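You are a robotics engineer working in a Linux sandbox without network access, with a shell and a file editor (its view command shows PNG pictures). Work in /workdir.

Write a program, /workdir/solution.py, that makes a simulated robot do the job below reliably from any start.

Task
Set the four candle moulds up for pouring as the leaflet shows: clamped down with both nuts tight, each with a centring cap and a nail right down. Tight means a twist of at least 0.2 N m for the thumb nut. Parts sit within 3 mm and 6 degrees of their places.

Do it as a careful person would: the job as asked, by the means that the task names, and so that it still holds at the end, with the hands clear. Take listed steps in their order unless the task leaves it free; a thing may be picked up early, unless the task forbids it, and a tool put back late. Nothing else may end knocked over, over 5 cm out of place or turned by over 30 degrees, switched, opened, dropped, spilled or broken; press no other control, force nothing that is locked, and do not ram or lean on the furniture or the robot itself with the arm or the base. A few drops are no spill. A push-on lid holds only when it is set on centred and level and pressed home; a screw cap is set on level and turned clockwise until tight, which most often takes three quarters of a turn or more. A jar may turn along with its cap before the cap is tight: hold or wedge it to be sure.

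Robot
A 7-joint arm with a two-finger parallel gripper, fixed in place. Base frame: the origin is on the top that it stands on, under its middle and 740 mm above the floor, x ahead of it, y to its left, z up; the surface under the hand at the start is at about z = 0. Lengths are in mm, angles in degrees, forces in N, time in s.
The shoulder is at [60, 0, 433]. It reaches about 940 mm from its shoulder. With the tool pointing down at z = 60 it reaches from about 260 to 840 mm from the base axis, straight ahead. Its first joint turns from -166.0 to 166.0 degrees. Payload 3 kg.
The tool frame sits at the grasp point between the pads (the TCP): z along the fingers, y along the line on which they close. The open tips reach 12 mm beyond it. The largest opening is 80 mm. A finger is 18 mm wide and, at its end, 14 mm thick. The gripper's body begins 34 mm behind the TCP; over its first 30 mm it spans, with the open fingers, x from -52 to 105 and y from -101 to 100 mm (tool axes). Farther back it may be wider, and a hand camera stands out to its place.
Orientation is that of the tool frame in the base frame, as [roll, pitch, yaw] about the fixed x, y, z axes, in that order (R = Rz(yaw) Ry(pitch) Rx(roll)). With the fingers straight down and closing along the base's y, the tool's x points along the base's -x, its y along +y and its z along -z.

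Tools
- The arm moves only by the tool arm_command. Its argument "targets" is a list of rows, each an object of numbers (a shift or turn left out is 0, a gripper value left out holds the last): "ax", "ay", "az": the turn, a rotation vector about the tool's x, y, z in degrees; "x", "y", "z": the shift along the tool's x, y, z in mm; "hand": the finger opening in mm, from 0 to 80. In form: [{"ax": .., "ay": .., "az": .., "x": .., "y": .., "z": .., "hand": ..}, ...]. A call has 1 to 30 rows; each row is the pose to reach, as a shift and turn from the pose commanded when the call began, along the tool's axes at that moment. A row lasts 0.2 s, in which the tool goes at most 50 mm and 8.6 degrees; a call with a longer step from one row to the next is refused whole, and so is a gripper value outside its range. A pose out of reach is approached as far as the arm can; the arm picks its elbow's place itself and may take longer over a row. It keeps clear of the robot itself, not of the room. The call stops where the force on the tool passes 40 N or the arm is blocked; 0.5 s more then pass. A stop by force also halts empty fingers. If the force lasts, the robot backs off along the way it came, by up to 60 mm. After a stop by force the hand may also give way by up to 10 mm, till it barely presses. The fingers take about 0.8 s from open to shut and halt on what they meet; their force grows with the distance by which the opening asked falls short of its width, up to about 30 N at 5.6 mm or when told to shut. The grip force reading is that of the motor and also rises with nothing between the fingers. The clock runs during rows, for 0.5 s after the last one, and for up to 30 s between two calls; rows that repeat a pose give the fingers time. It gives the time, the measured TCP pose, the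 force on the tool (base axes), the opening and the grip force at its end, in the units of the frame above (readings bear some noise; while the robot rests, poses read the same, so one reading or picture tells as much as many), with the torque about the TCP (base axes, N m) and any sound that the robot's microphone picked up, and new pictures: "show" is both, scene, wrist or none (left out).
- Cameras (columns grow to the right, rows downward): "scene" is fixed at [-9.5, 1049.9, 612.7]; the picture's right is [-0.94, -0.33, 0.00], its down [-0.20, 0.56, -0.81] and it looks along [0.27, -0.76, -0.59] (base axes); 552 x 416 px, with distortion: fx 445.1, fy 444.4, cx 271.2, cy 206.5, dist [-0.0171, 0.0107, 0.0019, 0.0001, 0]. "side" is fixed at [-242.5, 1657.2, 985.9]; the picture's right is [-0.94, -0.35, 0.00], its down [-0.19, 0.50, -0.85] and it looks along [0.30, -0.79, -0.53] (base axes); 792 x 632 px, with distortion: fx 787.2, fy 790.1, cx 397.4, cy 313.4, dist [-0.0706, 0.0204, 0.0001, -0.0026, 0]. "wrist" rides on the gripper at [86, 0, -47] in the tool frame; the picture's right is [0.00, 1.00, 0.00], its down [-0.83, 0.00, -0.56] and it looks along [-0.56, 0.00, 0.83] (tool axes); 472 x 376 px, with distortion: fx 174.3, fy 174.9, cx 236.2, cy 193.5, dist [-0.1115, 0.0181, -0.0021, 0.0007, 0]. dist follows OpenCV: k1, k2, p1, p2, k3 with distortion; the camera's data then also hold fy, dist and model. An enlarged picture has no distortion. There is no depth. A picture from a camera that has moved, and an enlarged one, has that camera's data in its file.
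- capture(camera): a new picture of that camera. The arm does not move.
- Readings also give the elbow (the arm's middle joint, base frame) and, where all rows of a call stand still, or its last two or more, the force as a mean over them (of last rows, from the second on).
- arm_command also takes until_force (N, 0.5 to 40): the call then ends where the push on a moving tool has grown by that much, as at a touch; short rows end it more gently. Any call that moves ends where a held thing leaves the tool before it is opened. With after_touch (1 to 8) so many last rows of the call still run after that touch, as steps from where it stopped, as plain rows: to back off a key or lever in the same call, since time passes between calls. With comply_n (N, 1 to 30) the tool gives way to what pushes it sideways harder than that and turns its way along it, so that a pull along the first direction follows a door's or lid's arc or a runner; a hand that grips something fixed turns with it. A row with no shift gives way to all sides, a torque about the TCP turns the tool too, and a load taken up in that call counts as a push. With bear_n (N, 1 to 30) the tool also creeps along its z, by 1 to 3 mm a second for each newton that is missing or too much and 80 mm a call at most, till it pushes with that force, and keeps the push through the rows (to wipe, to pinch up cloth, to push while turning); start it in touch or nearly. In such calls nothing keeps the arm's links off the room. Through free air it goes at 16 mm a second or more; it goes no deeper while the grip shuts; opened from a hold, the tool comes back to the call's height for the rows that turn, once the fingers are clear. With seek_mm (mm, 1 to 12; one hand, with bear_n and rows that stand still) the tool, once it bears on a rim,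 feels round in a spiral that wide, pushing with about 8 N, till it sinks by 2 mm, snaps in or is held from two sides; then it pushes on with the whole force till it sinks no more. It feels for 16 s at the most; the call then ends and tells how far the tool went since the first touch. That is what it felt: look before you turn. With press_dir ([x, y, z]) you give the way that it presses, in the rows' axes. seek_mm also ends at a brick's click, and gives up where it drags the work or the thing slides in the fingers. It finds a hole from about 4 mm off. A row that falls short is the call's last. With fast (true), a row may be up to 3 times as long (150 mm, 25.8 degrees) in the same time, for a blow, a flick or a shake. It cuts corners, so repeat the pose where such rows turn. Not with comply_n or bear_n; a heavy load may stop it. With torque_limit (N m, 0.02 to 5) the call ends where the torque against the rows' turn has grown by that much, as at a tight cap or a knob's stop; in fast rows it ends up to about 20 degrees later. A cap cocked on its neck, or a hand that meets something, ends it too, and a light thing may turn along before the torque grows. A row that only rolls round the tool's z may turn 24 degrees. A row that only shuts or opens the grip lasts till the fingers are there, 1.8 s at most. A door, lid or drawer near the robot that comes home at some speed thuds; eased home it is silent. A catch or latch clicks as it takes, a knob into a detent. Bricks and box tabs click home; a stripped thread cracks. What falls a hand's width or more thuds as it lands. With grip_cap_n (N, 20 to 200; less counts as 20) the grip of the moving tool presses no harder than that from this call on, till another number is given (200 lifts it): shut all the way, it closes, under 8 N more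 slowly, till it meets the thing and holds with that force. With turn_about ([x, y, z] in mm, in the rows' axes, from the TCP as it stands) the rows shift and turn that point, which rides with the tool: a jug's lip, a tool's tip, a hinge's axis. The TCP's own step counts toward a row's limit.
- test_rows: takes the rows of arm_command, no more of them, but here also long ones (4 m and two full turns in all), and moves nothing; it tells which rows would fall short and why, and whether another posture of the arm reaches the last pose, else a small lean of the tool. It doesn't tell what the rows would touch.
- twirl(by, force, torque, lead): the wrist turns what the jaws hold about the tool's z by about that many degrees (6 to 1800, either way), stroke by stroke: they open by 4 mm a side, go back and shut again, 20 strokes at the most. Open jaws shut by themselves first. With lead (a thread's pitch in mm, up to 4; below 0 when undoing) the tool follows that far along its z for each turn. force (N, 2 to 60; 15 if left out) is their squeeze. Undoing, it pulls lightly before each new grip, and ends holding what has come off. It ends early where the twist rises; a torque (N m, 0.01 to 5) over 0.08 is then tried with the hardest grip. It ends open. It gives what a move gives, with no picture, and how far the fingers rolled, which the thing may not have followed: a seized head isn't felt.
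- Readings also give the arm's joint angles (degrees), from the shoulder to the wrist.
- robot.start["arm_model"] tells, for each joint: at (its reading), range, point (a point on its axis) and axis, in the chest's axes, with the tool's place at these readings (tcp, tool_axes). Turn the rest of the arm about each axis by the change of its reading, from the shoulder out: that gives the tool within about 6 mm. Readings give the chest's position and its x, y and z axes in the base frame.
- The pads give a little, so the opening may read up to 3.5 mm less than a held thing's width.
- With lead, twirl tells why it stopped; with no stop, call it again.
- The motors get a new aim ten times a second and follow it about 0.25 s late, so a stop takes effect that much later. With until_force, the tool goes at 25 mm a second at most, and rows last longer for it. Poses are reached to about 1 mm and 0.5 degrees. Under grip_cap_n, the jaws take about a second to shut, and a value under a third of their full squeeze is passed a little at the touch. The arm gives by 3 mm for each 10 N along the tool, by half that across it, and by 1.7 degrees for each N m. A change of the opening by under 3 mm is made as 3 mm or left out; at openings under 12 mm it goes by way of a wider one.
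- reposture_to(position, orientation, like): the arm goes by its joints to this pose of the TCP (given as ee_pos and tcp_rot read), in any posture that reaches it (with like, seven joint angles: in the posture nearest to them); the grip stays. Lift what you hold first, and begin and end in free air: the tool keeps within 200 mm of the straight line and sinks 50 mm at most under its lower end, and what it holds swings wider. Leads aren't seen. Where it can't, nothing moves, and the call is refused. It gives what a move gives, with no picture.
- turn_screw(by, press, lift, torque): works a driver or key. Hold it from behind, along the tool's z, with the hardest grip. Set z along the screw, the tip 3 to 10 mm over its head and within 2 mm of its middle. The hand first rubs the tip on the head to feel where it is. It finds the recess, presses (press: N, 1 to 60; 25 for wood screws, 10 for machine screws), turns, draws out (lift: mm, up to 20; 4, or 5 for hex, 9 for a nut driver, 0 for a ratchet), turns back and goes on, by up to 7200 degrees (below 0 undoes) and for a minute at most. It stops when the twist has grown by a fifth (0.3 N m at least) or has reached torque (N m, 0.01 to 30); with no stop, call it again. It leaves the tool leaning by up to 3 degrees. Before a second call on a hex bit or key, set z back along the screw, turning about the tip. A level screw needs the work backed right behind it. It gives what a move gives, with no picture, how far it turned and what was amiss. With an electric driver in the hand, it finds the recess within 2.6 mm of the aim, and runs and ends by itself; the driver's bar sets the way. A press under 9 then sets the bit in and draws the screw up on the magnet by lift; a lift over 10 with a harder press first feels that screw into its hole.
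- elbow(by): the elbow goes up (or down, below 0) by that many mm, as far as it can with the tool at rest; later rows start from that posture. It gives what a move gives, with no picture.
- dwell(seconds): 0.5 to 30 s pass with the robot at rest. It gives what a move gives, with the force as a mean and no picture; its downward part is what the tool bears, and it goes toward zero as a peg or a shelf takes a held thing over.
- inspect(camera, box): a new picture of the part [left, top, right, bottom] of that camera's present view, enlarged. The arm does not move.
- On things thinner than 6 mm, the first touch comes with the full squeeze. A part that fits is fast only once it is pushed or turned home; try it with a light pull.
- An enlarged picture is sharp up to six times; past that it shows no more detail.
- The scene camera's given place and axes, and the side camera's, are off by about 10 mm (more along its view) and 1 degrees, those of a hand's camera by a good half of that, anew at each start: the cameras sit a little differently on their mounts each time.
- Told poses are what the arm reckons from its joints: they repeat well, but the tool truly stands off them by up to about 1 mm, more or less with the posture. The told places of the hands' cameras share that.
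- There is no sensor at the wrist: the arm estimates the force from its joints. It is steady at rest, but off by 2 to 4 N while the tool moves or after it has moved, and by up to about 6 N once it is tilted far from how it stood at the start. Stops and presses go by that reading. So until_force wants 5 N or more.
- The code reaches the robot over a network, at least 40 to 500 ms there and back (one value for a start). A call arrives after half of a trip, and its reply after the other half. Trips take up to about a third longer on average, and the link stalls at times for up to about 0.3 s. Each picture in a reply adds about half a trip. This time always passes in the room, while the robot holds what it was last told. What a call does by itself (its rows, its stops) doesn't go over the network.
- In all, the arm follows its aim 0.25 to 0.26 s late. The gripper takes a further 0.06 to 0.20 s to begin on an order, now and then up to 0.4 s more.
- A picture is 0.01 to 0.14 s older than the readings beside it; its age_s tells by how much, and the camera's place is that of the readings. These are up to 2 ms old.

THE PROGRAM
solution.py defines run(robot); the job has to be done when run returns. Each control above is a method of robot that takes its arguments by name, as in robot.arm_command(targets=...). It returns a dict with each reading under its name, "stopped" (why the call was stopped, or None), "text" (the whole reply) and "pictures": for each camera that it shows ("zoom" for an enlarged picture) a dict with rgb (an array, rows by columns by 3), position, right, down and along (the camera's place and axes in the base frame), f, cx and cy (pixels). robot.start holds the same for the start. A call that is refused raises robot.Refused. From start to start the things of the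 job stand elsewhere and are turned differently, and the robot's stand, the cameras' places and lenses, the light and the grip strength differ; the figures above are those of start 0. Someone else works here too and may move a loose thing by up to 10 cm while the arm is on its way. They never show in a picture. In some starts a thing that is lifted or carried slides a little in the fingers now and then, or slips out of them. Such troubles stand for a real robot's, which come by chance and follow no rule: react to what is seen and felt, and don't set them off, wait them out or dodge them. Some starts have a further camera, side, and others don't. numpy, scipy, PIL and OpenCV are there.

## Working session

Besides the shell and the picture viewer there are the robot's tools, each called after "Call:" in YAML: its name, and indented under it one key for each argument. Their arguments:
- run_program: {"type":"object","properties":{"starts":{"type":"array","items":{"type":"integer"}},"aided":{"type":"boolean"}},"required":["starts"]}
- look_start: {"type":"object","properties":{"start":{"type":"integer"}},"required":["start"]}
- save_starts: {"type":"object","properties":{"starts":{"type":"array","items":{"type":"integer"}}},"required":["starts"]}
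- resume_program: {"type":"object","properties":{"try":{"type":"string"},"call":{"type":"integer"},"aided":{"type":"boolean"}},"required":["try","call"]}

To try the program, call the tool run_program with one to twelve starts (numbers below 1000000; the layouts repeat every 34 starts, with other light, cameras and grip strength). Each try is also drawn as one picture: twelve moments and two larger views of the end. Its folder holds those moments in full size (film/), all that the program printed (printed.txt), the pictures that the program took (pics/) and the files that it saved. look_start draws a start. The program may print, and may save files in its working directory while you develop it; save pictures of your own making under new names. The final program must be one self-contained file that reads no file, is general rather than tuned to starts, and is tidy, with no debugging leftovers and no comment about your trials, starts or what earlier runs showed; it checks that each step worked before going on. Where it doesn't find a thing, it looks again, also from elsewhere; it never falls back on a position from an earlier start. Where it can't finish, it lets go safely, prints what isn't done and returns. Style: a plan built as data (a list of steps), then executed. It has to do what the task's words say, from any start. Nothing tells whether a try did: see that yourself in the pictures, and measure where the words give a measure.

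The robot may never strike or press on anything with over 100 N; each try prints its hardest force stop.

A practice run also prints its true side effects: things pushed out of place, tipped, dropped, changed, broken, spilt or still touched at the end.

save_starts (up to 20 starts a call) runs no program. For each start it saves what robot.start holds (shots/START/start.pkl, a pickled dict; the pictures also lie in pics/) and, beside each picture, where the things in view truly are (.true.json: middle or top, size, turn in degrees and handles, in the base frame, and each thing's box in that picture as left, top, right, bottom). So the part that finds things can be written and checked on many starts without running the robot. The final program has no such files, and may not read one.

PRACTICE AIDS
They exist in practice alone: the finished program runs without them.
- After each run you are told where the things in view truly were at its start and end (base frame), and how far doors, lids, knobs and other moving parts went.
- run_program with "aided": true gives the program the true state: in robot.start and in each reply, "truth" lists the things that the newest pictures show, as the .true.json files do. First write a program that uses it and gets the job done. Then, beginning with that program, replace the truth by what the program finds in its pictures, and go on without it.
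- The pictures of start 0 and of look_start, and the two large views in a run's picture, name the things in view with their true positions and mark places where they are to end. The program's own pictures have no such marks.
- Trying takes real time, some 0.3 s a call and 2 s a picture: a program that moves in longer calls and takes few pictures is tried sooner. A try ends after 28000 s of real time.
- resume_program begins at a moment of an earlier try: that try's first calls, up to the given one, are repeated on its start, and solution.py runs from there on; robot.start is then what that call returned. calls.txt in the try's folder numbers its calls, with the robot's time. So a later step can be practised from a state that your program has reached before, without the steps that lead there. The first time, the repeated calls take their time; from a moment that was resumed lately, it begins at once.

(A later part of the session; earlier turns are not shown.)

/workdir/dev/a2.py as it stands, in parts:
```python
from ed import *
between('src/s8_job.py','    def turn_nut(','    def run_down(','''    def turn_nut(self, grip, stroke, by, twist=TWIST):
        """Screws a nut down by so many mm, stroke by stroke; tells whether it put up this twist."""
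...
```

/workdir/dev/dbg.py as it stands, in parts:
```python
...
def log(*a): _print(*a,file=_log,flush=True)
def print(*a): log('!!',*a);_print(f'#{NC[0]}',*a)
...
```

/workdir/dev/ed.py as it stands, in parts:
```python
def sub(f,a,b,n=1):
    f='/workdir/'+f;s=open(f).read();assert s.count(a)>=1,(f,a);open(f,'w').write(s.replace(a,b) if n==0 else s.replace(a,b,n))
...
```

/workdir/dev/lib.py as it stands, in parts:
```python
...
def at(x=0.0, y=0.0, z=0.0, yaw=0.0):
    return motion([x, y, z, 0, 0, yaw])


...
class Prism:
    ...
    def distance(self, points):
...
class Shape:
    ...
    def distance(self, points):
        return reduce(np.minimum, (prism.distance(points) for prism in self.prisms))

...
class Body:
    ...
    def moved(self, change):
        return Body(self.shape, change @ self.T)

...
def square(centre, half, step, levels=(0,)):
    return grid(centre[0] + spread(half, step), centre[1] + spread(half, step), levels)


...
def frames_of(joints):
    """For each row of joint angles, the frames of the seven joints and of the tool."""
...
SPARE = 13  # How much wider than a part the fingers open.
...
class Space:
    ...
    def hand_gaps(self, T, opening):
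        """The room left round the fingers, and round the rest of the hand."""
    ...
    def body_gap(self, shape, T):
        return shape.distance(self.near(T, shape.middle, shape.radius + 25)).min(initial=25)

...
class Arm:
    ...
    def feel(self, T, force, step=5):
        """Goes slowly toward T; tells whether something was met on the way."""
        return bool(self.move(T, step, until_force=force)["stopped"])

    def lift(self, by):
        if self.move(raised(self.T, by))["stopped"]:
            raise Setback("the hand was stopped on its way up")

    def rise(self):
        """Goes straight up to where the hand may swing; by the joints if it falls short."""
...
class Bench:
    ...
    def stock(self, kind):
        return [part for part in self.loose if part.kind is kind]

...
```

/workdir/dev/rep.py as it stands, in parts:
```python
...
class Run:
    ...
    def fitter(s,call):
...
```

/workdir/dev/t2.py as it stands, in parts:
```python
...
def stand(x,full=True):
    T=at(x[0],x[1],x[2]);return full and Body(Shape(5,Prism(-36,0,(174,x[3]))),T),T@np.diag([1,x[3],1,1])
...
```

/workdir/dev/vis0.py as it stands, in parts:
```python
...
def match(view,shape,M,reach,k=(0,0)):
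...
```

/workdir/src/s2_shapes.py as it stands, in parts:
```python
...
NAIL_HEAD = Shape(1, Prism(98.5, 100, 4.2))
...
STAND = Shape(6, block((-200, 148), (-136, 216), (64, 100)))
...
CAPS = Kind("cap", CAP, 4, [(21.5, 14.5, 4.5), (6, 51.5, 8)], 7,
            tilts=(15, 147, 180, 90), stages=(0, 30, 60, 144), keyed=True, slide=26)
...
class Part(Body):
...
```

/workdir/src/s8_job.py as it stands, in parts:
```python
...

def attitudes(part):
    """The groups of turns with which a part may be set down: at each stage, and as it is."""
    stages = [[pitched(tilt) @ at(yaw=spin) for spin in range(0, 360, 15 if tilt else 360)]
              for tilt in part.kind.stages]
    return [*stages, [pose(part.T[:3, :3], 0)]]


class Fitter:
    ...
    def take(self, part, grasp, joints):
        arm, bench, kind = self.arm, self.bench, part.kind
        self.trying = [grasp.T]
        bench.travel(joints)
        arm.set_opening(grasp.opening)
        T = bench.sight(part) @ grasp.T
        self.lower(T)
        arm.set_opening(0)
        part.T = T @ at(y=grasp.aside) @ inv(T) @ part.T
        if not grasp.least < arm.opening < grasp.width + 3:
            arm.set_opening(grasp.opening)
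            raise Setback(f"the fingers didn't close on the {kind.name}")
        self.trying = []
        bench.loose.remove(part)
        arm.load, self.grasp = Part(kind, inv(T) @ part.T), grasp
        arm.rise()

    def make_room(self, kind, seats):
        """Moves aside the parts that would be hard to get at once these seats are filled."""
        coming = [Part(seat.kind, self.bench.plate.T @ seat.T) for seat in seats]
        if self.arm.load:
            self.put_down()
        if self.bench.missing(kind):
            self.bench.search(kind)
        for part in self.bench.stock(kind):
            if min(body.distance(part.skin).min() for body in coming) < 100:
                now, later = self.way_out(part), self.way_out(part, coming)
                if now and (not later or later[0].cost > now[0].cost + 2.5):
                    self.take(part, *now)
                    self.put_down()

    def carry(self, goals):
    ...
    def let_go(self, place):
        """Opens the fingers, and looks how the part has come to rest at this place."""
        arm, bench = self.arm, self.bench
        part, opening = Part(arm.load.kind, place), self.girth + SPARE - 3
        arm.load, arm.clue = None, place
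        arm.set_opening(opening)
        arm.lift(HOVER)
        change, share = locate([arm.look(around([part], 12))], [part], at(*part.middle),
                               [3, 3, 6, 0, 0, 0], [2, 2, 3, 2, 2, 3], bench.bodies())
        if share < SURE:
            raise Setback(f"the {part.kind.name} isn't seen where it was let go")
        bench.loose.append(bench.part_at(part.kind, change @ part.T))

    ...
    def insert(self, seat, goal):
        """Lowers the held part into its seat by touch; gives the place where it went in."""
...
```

```bash
cd /workdir && cat src/s3_kinematics.py src/s5_planning.py
```

```text
# -------------------------------------------------------------------------------------- kinematics

SHOULDER = np.array([60.0, 0.0, 433.0])
UPPER_ARM, ELBOW_OFFSET, FOREARM, WRIST_OFFSET, TOOL_LENGTH = 316, 82.5, 384, 88, 207.1
LINKS = [SHOULDER, (0, 0, 0), (0, 0, UPPER_ARM), (ELBOW_OFFSET, 0, 0), (-ELBOW_OFFSET, 0, FOREARM),
         (0, 0, 0), (-WRIST_OFFSET, 0, 0)]
LIMITS = np.array([[-164, -99, -164, 6, -164, -33, -209], [164, 99, 164, 174, 164, 179, 119]])

# Balls that cover the arm from the elbow on: joint frame (7 is the tool's), x, y, z, radius.
ARM_BALLS = np.array([(2, 0, 0, -80, 62), (3, 0, -55, 0, 60), (3, 0, 55, 0, 60),
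                      (4, 0, 0, -300, 60), (4, 0, 0, -220, 60), (4, 0, 55, -150, 45),
                      (4, 0, 80, -80, 35), (4, 0, 70, 0, 55), (5, 0, 0, 0, 52),
                      (6, 0, 0, -35, 48), (6, 0, 0, 20, 48), (6, 0, 0, 70, 46),
                      (6, 0, -60, 80, 32)], float)
HAND_BALLS = np.array([(7, 0, y, z, 30) for y in (-78, -39, 0, 39, 78) for z in (-58, -92)]
                      + [(7, 98, 0, -65, 48), (7, -34, 0, -68, 27)], float)
SHOULDER_BALLS = np.array([(0, 0, 65, 0, 78), (0, 0, 0, 0, 62), (0, 0, -65, 0, 78),
                           (0, 0, -45, -65, 70), (1, 0, 45, 65, 62)], float)
# Upright parts of the robot itself (its column, its foot, its mast): x, y, top, radius.
COLUMNS = np.array([(60, 0, 330, 66), (60, 0, 140, 74), (-20, 0, 160, 78), (-165, 165, 2000, 45)])


def frames_of(joints):
    """For each row of joint angles, the frames of the seven joints and of the tool."""
    q = np.radians(np.atleast_2d(joints))
    T, frames = np.eye(4), []
    for k, link in enumerate(LINKS):
        i, j = (2, 0) if k % 2 else (0, 1)
        turn = np.tile(pose(np.eye(3), link), (len(q), 1, 1))
        turn[:, i, i] = turn[:, j, j] = np.cos(q[:, k])
        turn[:, j, i], turn[:, i, j] = np.sin(q[:, k]), -np.sin(q[:, k])
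        T = T @ turn
        frames.append(T)
    return np.stack(frames + [T @ pose(np.eye(3), TOOL_LENGTH * UP)], 1)


@lru_cache(256)
def deviation(joints, errors):
    """How the hand stands off its told pose if the joints' readings have these errors."""
    told, true = frames_of([joints, np.add(joints, errors)])[:, 7]
    return true @ inv(told)


def room_to_limits(joints):
    return np.minimum(joints - LIMITS[0], LIMITS[1] - joints)


def postures(T):
    """Joint angles that put the tool at T, for every other degree of the last joint."""
    def dot(a, b):
        return (a * b).sum(-1, keepdims=True)

    def angle(a, b, about):
        return np.arctan2(dot(np.cross(a, b), about), dot(a, b))

    x, y, z, position = T[:3].T
    j7, wrist_side, shoulder_side = grid(np.radians(np.arange(*LIMITS[:, 6], 2)),
                                         (-1, 1), (-1, 1)).T[..., None]
    back = np.cos(j7) * x - np.sin(j7) * y
    wrist = position - TOOL_LENGTH * z + WRIST_OFFSET * back - SHOULDER
    span, wrist = norm(wrist, axis=1, keepdims=True), unit(wrist)
    upper, fore = np.hypot([UPPER_ARM, FOREARM], ELBOW_OFFSET)
    upper_kink, fore_kink = np.arctan2(ELBOW_OFFSET, [UPPER_ARM, FOREARM])
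    with np.errstate(invalid="ignore"):
        j4 = (np.pi + upper_kink + fore_kink
              - np.arccos((upper ** 2 + fore ** 2 - span ** 2) / (2 * upper * fore)))
        slant = fore_kink + np.arccos((fore ** 2 + span ** 2 - upper ** 2) / (2 * fore * span))
        a, b = dot(wrist, z), -dot(wrist, back)
        j6 = np.arctan2(b, a) + wrist_side * np.arccos(np.cos(slant) / np.hypot(a, b))
        axis5 = np.cos(j6) * z - np.sin(j6) * back
        axis4 = unit(np.cross(wrist, axis5))
        axis3 = np.cos(j4) * axis5 - np.sin(j4) * np.cross(axis4, axis5)
        j1 = np.arctan2(shoulder_side * axis3[:, 1:2], shoulder_side * axis3[:, :1])
        j2 = shoulder_side * np.arccos(axis3[:, 2:])
        j3 = angle(np.c_[-np.sin(j1), np.cos(j1), 0 * j1], axis4, axis3)
        j5 = angle(axis4, np.cross(z, back), axis5)
        joints = np.degrees(np.c_[j1, j2, j3, j4, j5, wrapped(j6, 2 * np.pi), j7])
        return joints[(room_to_limits(joints) > 1).all(1)]


def follow(joints, start, goal):
    """The postures that these become as the tool goes straight from start to goal."""
    way = motion_of(inv(start) @ goal)
    n = 1 + int(max(norm(way[:3]) / 15, norm(way[3:]) / 8))
    joints = np.array(joints, float, ndmin=2)
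    for share in [*np.arange(1, n + 1) / n, 1, 1]:
        aim, frames = start @ motion(share * way), frames_of(joints)
        tool = frames[:, 7]
        axes = np.stack([frames[:, k, :3, 1 if k % 2 else 2] for k in range(7)], 1)
        levers = tool[:, None, :3, 3] - frames[:, :7, :3, 3]
        jacobian = np.concatenate([np.radians(np.cross(axes, levers)), axes], 2)
        turn = Rotation.from_matrix(aim[:3, :3] @ tool[:, :3, :3].transpose(0, 2, 1))
        miss = np.c_[aim[:3, 3] - tool[:, :3, 3], turn.as_rotvec(degrees=True)]
        square = jacobian.transpose(0, 2, 1) @ jacobian + 1e-3 * np.eye(6)
        joints = joints + (jacobian @ np.linalg.solve(square, miss[..., None]))[..., 0]
    return joints


def ball_centres(frames, balls):
    local = np.c_[balls[:, 1:4], np.ones(len(balls))]
    return np.einsum("nbij,bj->nbi", frames[:, balls[:, 0].astype(int), :3], local)


def self_clearance(frames):
    """How far the forearm, wrist and hand stay from the rest of the robot."""
    balls = np.vstack([ARM_BALLS, HAND_BALLS])
    centres, radii = ball_centres(frames, balls), balls[:, 4]
    gaps = [np.hypot(norm(centres[..., :2] - (x, y), axis=2), np.maximum(centres[..., 2] - top, 0))
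            - radius for x, y, top, radius in COLUMNS]
    shoulder = ball_centres(frames, SHOULDER_BALLS).transpose(1, 0, 2)
    for centre, radius in zip(shoulder, SHOULDER_BALLS[:, 4]):
        gaps.append(norm(centres - centre[:, None], axis=2) - radius)
    return (np.min(gaps, 0) - radii).min(1)
# ---------------------------------------------------------------------------------------- planning

FINGERS_DOWN = np.diag([1.0, -1.0, -1.0, 1.0])
PAD_MIDDLE = 3
TALLEST = 100  # The hand swings above this height, so it misses things that have been moved.
BERTH = 17  # The room that the hand keeps from things as it swings past.
SPARE = 13  # How much wider than a part the fingers open.
SHUT = 1.2  # Fingers that are closer than this hold nothing.
LEANS = np.array([0, 8, 15, 25, 35, 45, 55, 65, 80, 90, 100, 120, 135, 155, 180])


def grip_pose(height, yaw, lean=0):
    """The tool with its pads at a height on the z axis and its camera toward yaw.

    A lean above zero tips the hand away from the camera's side.
    """
    return at(0, 0, height, yaw) @ FINGERS_DOWN @ pitched(lean) @ at(z=-PAD_MIDDLE)


def lean_of(T):
    return 180 - tilt_of(T)


def is_level(T):
    """Whether the two fingers are at about the same height."""
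    return abs(T[2, 1]) < 0.27


class Grasp(NamedTuple):
    cost: float
    T: np.ndarray  # The tool's pose.
    width: float
    least: float  # The fingers haven't got the part if they close further than this.
    leeway: float  # How much higher the pads may sit.
    aside: float = 0  # How far the hand stands off the part, which the closing fingers draw in.

    @property
    def opening(self):
        return self.width + SPARE + 2 * abs(self.aside)


def square_holds(part):
    """Grasps with the pads square on a part, so that it stays as it is."""
    downhill = heading(part.T[2, :2]) if tilt_of(part.T) > 5 else 0
    kind, leans = part.kind, np.unique(wrapped(np.r_[LEANS, -LEANS]))
    least = max((1 - kind.give) * min(width for _, width, _ in kind.holds) - 3, SHUT)
    for rank, (height, width, leeway) in enumerate(kind.holds):
        shifts = spread(leeway - 0.5, 4) if 45 < tilt_of(part.T) < 160 else [0]
        for yaw, lean, shift in grid(range(0, 360, 15), leans, shifts):
            T = part.T @ grip_pose(height + shift, downhill + yaw, lean)
            yield Grasp(rank + abs(shift) / 10, T, width, least, leeway - abs(shift), kind.slide)


def rough_holds(part):
    """Grasps from any side, which let a part turn as it will; they serve to move it elsewhere."""
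    for yaw, lean in grid(np.arange(0, 360, 7.5), (0, 15, -15, 30, -28, 40, 50, 60)):
        T = at(*part.middle) @ grip_pose(0, yaw, lean)
        x, y, _ = abs(apply(inv(T), part.skin)).T
        width = 2 * y[x < 16].max()
        aside = np.clip((79 - SPARE - width) / 2, 0, 26)
        for rise in (0, 5, 9):
            cost = width / 10 + (rise / 6) ** 2
            yield Grasp(cost, raised(T, rise), width, SHUT, 10 - rise, aside)


def grasps(part, holds, bodies):
    """Those of the holds that leave the pads room among these bodies, easiest first."""
    near = [body for body in bodies if body.distance(part.skin).min() < 30] + [part]
    pads, found = np.vstack([piece.skin(4) for piece in gripper(4.5)[0:6:3]]), []
    for hold in holds:
        if lean_of(hold.T) < 68 and is_level(hold.T):
            rises = np.arange(0, hold.leeway, 0.5)
            points = apply(hold.T, pads + np.sign(pads) * [0, hold.width / 2, 0])
            gaps = clearance(near, (points + rises[:, None, None] * UP).reshape(-1, 3))
            found += [hold._replace(cost=hold.cost + lean_cost(hold.T) + np.sqrt(abs(aside)) / 2,
                                    T=raised(hold.T, rise) @ at(y=aside), aside=aside)
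                      for rise in rises[gaps.reshape(len(rises), -1).min(1) > 1.1][:1]
                      for aside in spread(hold.aside, 13)]
    return sorted((grasp for grasp in found if grasp.opening <= 80), key=lambda grasp: grasp.cost)


def lean_cost(T):
    return lean_of(T) / 40 + (lean_of(T) / 60) ** 2


def lowest(T, load=None):
    """The height of the lowest point of the hand and its load, a body posed in the tool frame."""
    return apply(T, np.vstack([HAND.skin, load.skin]) if load else HAND.skin)[:, 2].min()


def aloft(T, load=None):
    """The pose straight above this one from which the hand may swing."""
    return raised(T, max(TALLEST + BERTH + 11 - lowest(T, load), 0))


def shortfall(value, least, ample):
    """A cost that is 0 from ample up, 1 at least, and infinite below that."""
    return np.where(value < least, np.inf, (np.maximum(ample - value, 0) / (ample - least)) ** 2)


class Space:
    """The free space among a set of bodies; jams are postures to be shunned."""

    def __init__(self, bodies, jams):
        self.cloud, self.jams = np.vstack([body.skin for body in bodies]), jams
        sparse = self.cloud[np.unique(self.cloud // 12, axis=0, return_index=True)[1]]
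        self.tree, self.sparse_tree, self.known = cKDTree(self.cloud), cKDTree(sparse), {}

    def near(self, T, middle, radius):
        return apply(inv(T), self.cloud[self.tree.query_ball_point(apply(T, middle), radius)])

    def hand_gaps(self, T, opening):
        """The room left round the fingers, and round the rest of the hand."""
        points = self.near(T, (20, 0, -50), 160)
        points = points[(points[:, 2] < 40) & (points[:, 0] > -80)]
        gaps = []
        for piece in gripper(opening) + HAND_FITTINGS:
            middle = apply(T, (*piece.centre, (piece.z0 + piece.z1) / 2))
            height = middle[2] - abs(T[2, :3]) @ (*piece.size, (piece.z1 - piece.z0) / 2)
            gaps.append(min(piece.distance(points).min(initial=25), height))
        return min(gaps[:6]), min(gaps[6:])

    def body_gap(self, shape, T):
        return shape.distance(self.near(T, shape.middle, shape.radius + 25)).min(initial=25)

    def arm_gaps(self, frames):
        gaps = self.sparse_tree.query(ball_centres(frames, ARM_BALLS), distance_upper_bound=115)[0]
        return (gaps - ARM_BALLS[:, 4]).min(1) - 3

    def posture_costs(self, joints):
        frames = frames_of(joints)
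        awkward = ((np.minimum(joints[:, 1], 0) / 70) ** 2 + (joints[:, 2] / 110) ** 2
                   + (joints[:, 4] / 150) ** 2)
        stretched = shortfall(joints[:, 3], 36, 55)
        flipped = np.interp(abs(joints[:, 4]), (55, 90, 115, 135), (0, 4.5, 4.5, 3.5))
        jammed = sum(4 * (abs(joints - jam)[:, :6].max(1) < 25) for jam in self.jams)
        return (awkward + stretched + flipped + jammed
                + 1.5 * shortfall(room_to_limits(joints), 3, 24).sum(1)
                + 3 * shortfall(self_clearance(frames), 14, 50)
                + 3 * shortfall(self.arm_gaps(frames), 12, 50))

    def ways_through(self, poses):
        """The postures from which the tool can go straight through these poses, and their costs."""
        first = joints = postures(poses[0])
        cost = np.zeros(len(first))
        for start, goal in zip([None, *poses], poses):
            if not len(cost):
                break
            if start is not None:
                joints = follow(joints, start, goal)
                cost[norm(frames_of(joints)[:, 7, :3, 3] - goal[:3, 3], axis=1) > 1] = np.inf
            cost = cost + self.posture_costs(joints) / len(poses)
            keep = np.isfinite(cost)
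            first, joints, cost = first[keep], joints[keep], cost[keep]
        return first, cost

    def hand_cost(self, poses, opening):
        fingers, hand = np.transpose([self.hand_gaps(T, opening) for T in poses])
        return (1.5 * shortfall(fingers, 0.5, 5) + 2 * shortfall(hand, 4, 18)).max()

    def recall(self, method, poses, *arguments):
        """What a method gives for these poses, worked out once for all that are nearly the same."""
        rounded = np.rint(np.array(poses)[:, :3] * [12, 12, 12, 0.7]).astype(int)
        key = method.__name__, rounded.tobytes(), arguments
            self.known[key] = method(poses, *arguments)

    def cheapest(self, options, opening, present, bound=np.inf):
        """The best of these (cost, poses, label) options, as (total cost, posture, label)."""
        best = (bound, None, None)
        for cost, poses, label in sorted(options, key=lambda option: option[0]):
            if cost < best[0]:
                cost += self.recall(self.hand_cost, poses, opening)
            if cost < best[0]:
                first, costs = self.recall(self.ways_through, poses)
                costs = cost + costs + 0.5 * abs(first - present).max(1, initial=0) / 180
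                if costs.min(initial=np.inf) < best[0]:
                    best = (costs.min(), first[costs.argmin()], label)
        return best

    def gap(self, T, opening, load):
        """The room left round a swinging hand and its load."""
        carried = self.body_gap(load.shape, T @ load.T) if load else np.inf
        return min(carried, *self.hand_gaps(T, opening), lowest(T, load) - TALLEST)

    def is_clear(self, start, goal, opening, load):
        """Whether the arm can swing between two postures; it may be tight only near the ends."""
        n = 2 + int(abs(goal - start).max() / 1.2)
        frames = frames_of(np.linspace(start, goal, n))
        for gaps in (self_clearance(frames), self.arm_gaps(frames)):
            if gaps[0] < -20:  # The mast stands in the hollow of the forearm, which the balls fill.
                gaps = gaps[np.argmax(gaps > 13):]
            if gaps.min() < min(11, gaps[0] - 2):
                return False
        tools, needed = frames[:, 7], BERTH
        for end in tools[[0, -1]]:
            away = norm(tools[:, :3, 3] - end[:3, 3], axis=1)
            needed = np.minimum(needed, self.gap(end, opening, load) - 1 + away / 8)
        return all(self.gap(tools[k], opening, load) >= needed[k]
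                   for k in sorted(range(n), key=lambda k: k % 8))

    def stopovers(self, start, goal, opening, load):
        """Postures beside the start of a swing, and above its two ends and its middle."""
        yield from (start + turn * np.eye(7)[0] for turn in (-25, 25)
                    if abs(start[0] + turn) < LIMITS[1, 0])
        level = frames_of([start, goal])[:, 7, 2, 3].max()
        for joints in np.linspace(start, goal, 3):
            T = frames_of(joints)[0, 7]
            for rise, out in grid((5, 35, 70, 120, 190), (0, 50, -50, 120)):
                above = at(*out * unit(T[:2, 3] - SHOULDER[:2]), level + rise - T[2, 3]) @ T
                choices, costs = self.ways_through([above])
                if len(choices) and self.gap(above, opening, load) > BERTH + 1:
                    yield choices[np.argmin(costs + norm(choices - joints, axis=1) / 10)]

    def route(self, start, goal, opening, load):
        """Postures that lead clear of everything to the goal, over a higher way where need be."""
        if self.is_clear(start, goal, opening, load):
            return [goal]
        nodes = np.array([start, goal, *self.stopovers(start, goal, opening, load)])
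        lengths = norm(nodes[:, None] - nodes, axis=2) + 8 * (1 - np.eye(len(nodes)))
        queue, reached = [(0, 0, (0,))], set()
        while queue:
            _, length, way = heapq.heappop(queue)
            end = way[-1]
            if end in reached or end and not self.is_clear(*nodes[list(way[-2:])], opening, load):
                continue
            if end == 1:
                return nodes[list(way[1:])]
            reached.add(end)
            for k in set(range(len(nodes))) - reached:
                longer = length + lengths[end, k]
                heapq.heappush(queue, (longer + lengths[k, 1], longer, (*way, k)))
        raise NoWay("the arm has no clear way there")
```

```bash
cd /workdir && export OMP_NUM_THREADS=1 OPENBLAS_NUM_THREADS=1 && cp -r src my/src_b032 && python3 - <<'E'
import sys;sys.path.insert(0,'dev')
from ed import *
f='src/s8_job.py'
sub(f,'''        arm.load, self.grasp = Part(kind, inv(T) @ part.T), grasp
        arm.rise()
''','''        arm.load, self.grasp = Part(kind, inv(T) @ part.T), grasp
        if gap_to_stand(part) < 3:
            self.draw_out()
        arm.rise()

    def draw_out(self):
        """Draws the load out sideways from under the robot's stand."""
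        arm, space = self.arm, self.bench.space()
        for shift in sorted(square((0, 0), 50, 5, [8]), key=norm):
            T = at(*shift) @ arm.T
            part = arm.load.moved(T)
            if min(gap_to_stand(part), space.body_gap(part.shape, part.T),
                   *space.hand_gaps(T, arm.opening)) > 6:
                arm.lift(shift[2])
                arm.feel(T, 9)
                return
''')
sub(f,'''def attitudes(part):''','''def gap_to_stand(part):
    """How far a part that is lifted straight up passes from the robot's overhanging stand."""
    return STAND.distance(part.skin * [1, 1, 0] + STAND.middle).min()


def attitudes(part):''')
sub(f,'''        part, opening = Part(arm.load.kind, place), self.girth + SPARE - 3
''','''        part = Part(arm.load.kind, place)
        opening = max(self.girth, 2 * NAIL_HEAD.radius) + SPARE - 3
''')
E
python3 dev/build.py dev/dbg.py; awk 'length>100' src/*.py
cat > dev/a8.py <<'E'
from rep import *
import time
# parts under the stand over the layouts
for k in range(34):
    fs=glob.glob(f'/workdir/shots/{k}/pics/*.true.json');seen=set()
    for f in fs:
        d=json.load(open(f));d=d if isinstance(d,list) else d.get('things',d)
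        for t in d:
            m=t.get('middle')
            if m is None:continue
            r={'centring cap':26,'single mould':26,'thumb nut':14}.get(t.get('name'))
            if r and STAND.distance(np.array([[m[0],m[1],82.]]))[0]<r+6:seen.add((t['name'],tuple(np.round(m[:2]))))
    if seen:print(k,seen)
for run,call,q in (('032_start368',721,[-42,38,-10,155,23,35,-15]),('032_start360',580,[-33,38,-10,156,0,31,-9])):
    r=Run(run);f=r.fitter(call);b=f.bench;part=b.stock(CAPS)[0];b.loose.remove(part)
    T0=frames_of(q)[0,7];T0[:3,3]=[148,-140.9,35.9] if '368' in run else [156.1,-136.7,36.1];part.T[2,3]=9
    load=Part(CAPS,inv(T0)@part.T);space=b.space();t=time.time()
    print(gap_to_stand(part))
    for shift in sorted(square((0, 0), 50, 5, [8]), key=norm):
        T = at(*shift) @ T0;p=load.moved(T)
        g=(gap_to_stand(p), space.body_gap(p.shape, p.T),*space.hand_gaps(T, 14))
        if min(g)>6:print(shift,np.array(g),time.time()-t);break
E
python3 dev/a8.py
```

```text
-16.548624688529344
[  0. -30.   8.] [ 7.66  7.85 14.63 22.05] 0.06521153450012207
-14.524115403153246
[ 25. -15.   8.] [ 6.69  7.89 14.44 22.11] 0.06511807441711426
```

```bash
cd /workdir && export OMP_NUM_THREADS=1 OPENBLAS_NUM_THREADS=1 && cat > dev/a9.py <<'E'
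from rep import *
import collections
S=collections.defaultdict(set)
for f in sorted(glob.glob('/workdir/runs/0[23][0-9]*/log.txt')):
    k=int(f.split('start')[1].split('/')[0])
    for l in open(f):
        m=re.match(r'   grasp \w+ (cap|mould|nut) \[([^\]]*)\]',l)
        if m:
            p=[float(v) for v in m[2].split()];g=STAND.distance(np.array([[p[0],p[1],82.]]))[0]-(14 if m[1]=='nut' else 26)
            if g<8:S[k%34].add((k,m[1],round(g)))
for k in sorted(S):print(k,sorted(S[k]))
E
python3 dev/a9.py; grep -c "robot's body" runs/03*/log.txt | grep -v ':0'; rm -rf runs/030_*/pics runs/031_*/pics
```

```text
1 [(171, 'cap', -5), (273, 'cap', -4)]
5 [(141, 'cap', -6), (175, 'cap', -6), (277, 'cap', -5)]
14 [(150, 'cap', -1), (150, 'cap', 3), (150, 'cap', 7), (286, 'cap', 0), (286, 'cap', 4), (286, 'cap', 7)]
20 [(156, 'cap', -19), (156, 'cap', -18), (156, 'cap', -2), (292, 'cap', -19), (360, 'cap', -20)]
26 [(162, 'cap', -16), (298, 'cap', -16)]
28 [(164, 'cap', -22), (300, 'cap', -23), (368, 'cap', -22)]
runs/030_start293/log.txt:1
runs/031_start300/log.txt:1
runs/032_start340/log.txt:1
runs/032_start360/log.txt:1
runs/032_start361/log.txt:1
runs/032_start368/log.txt:2
```

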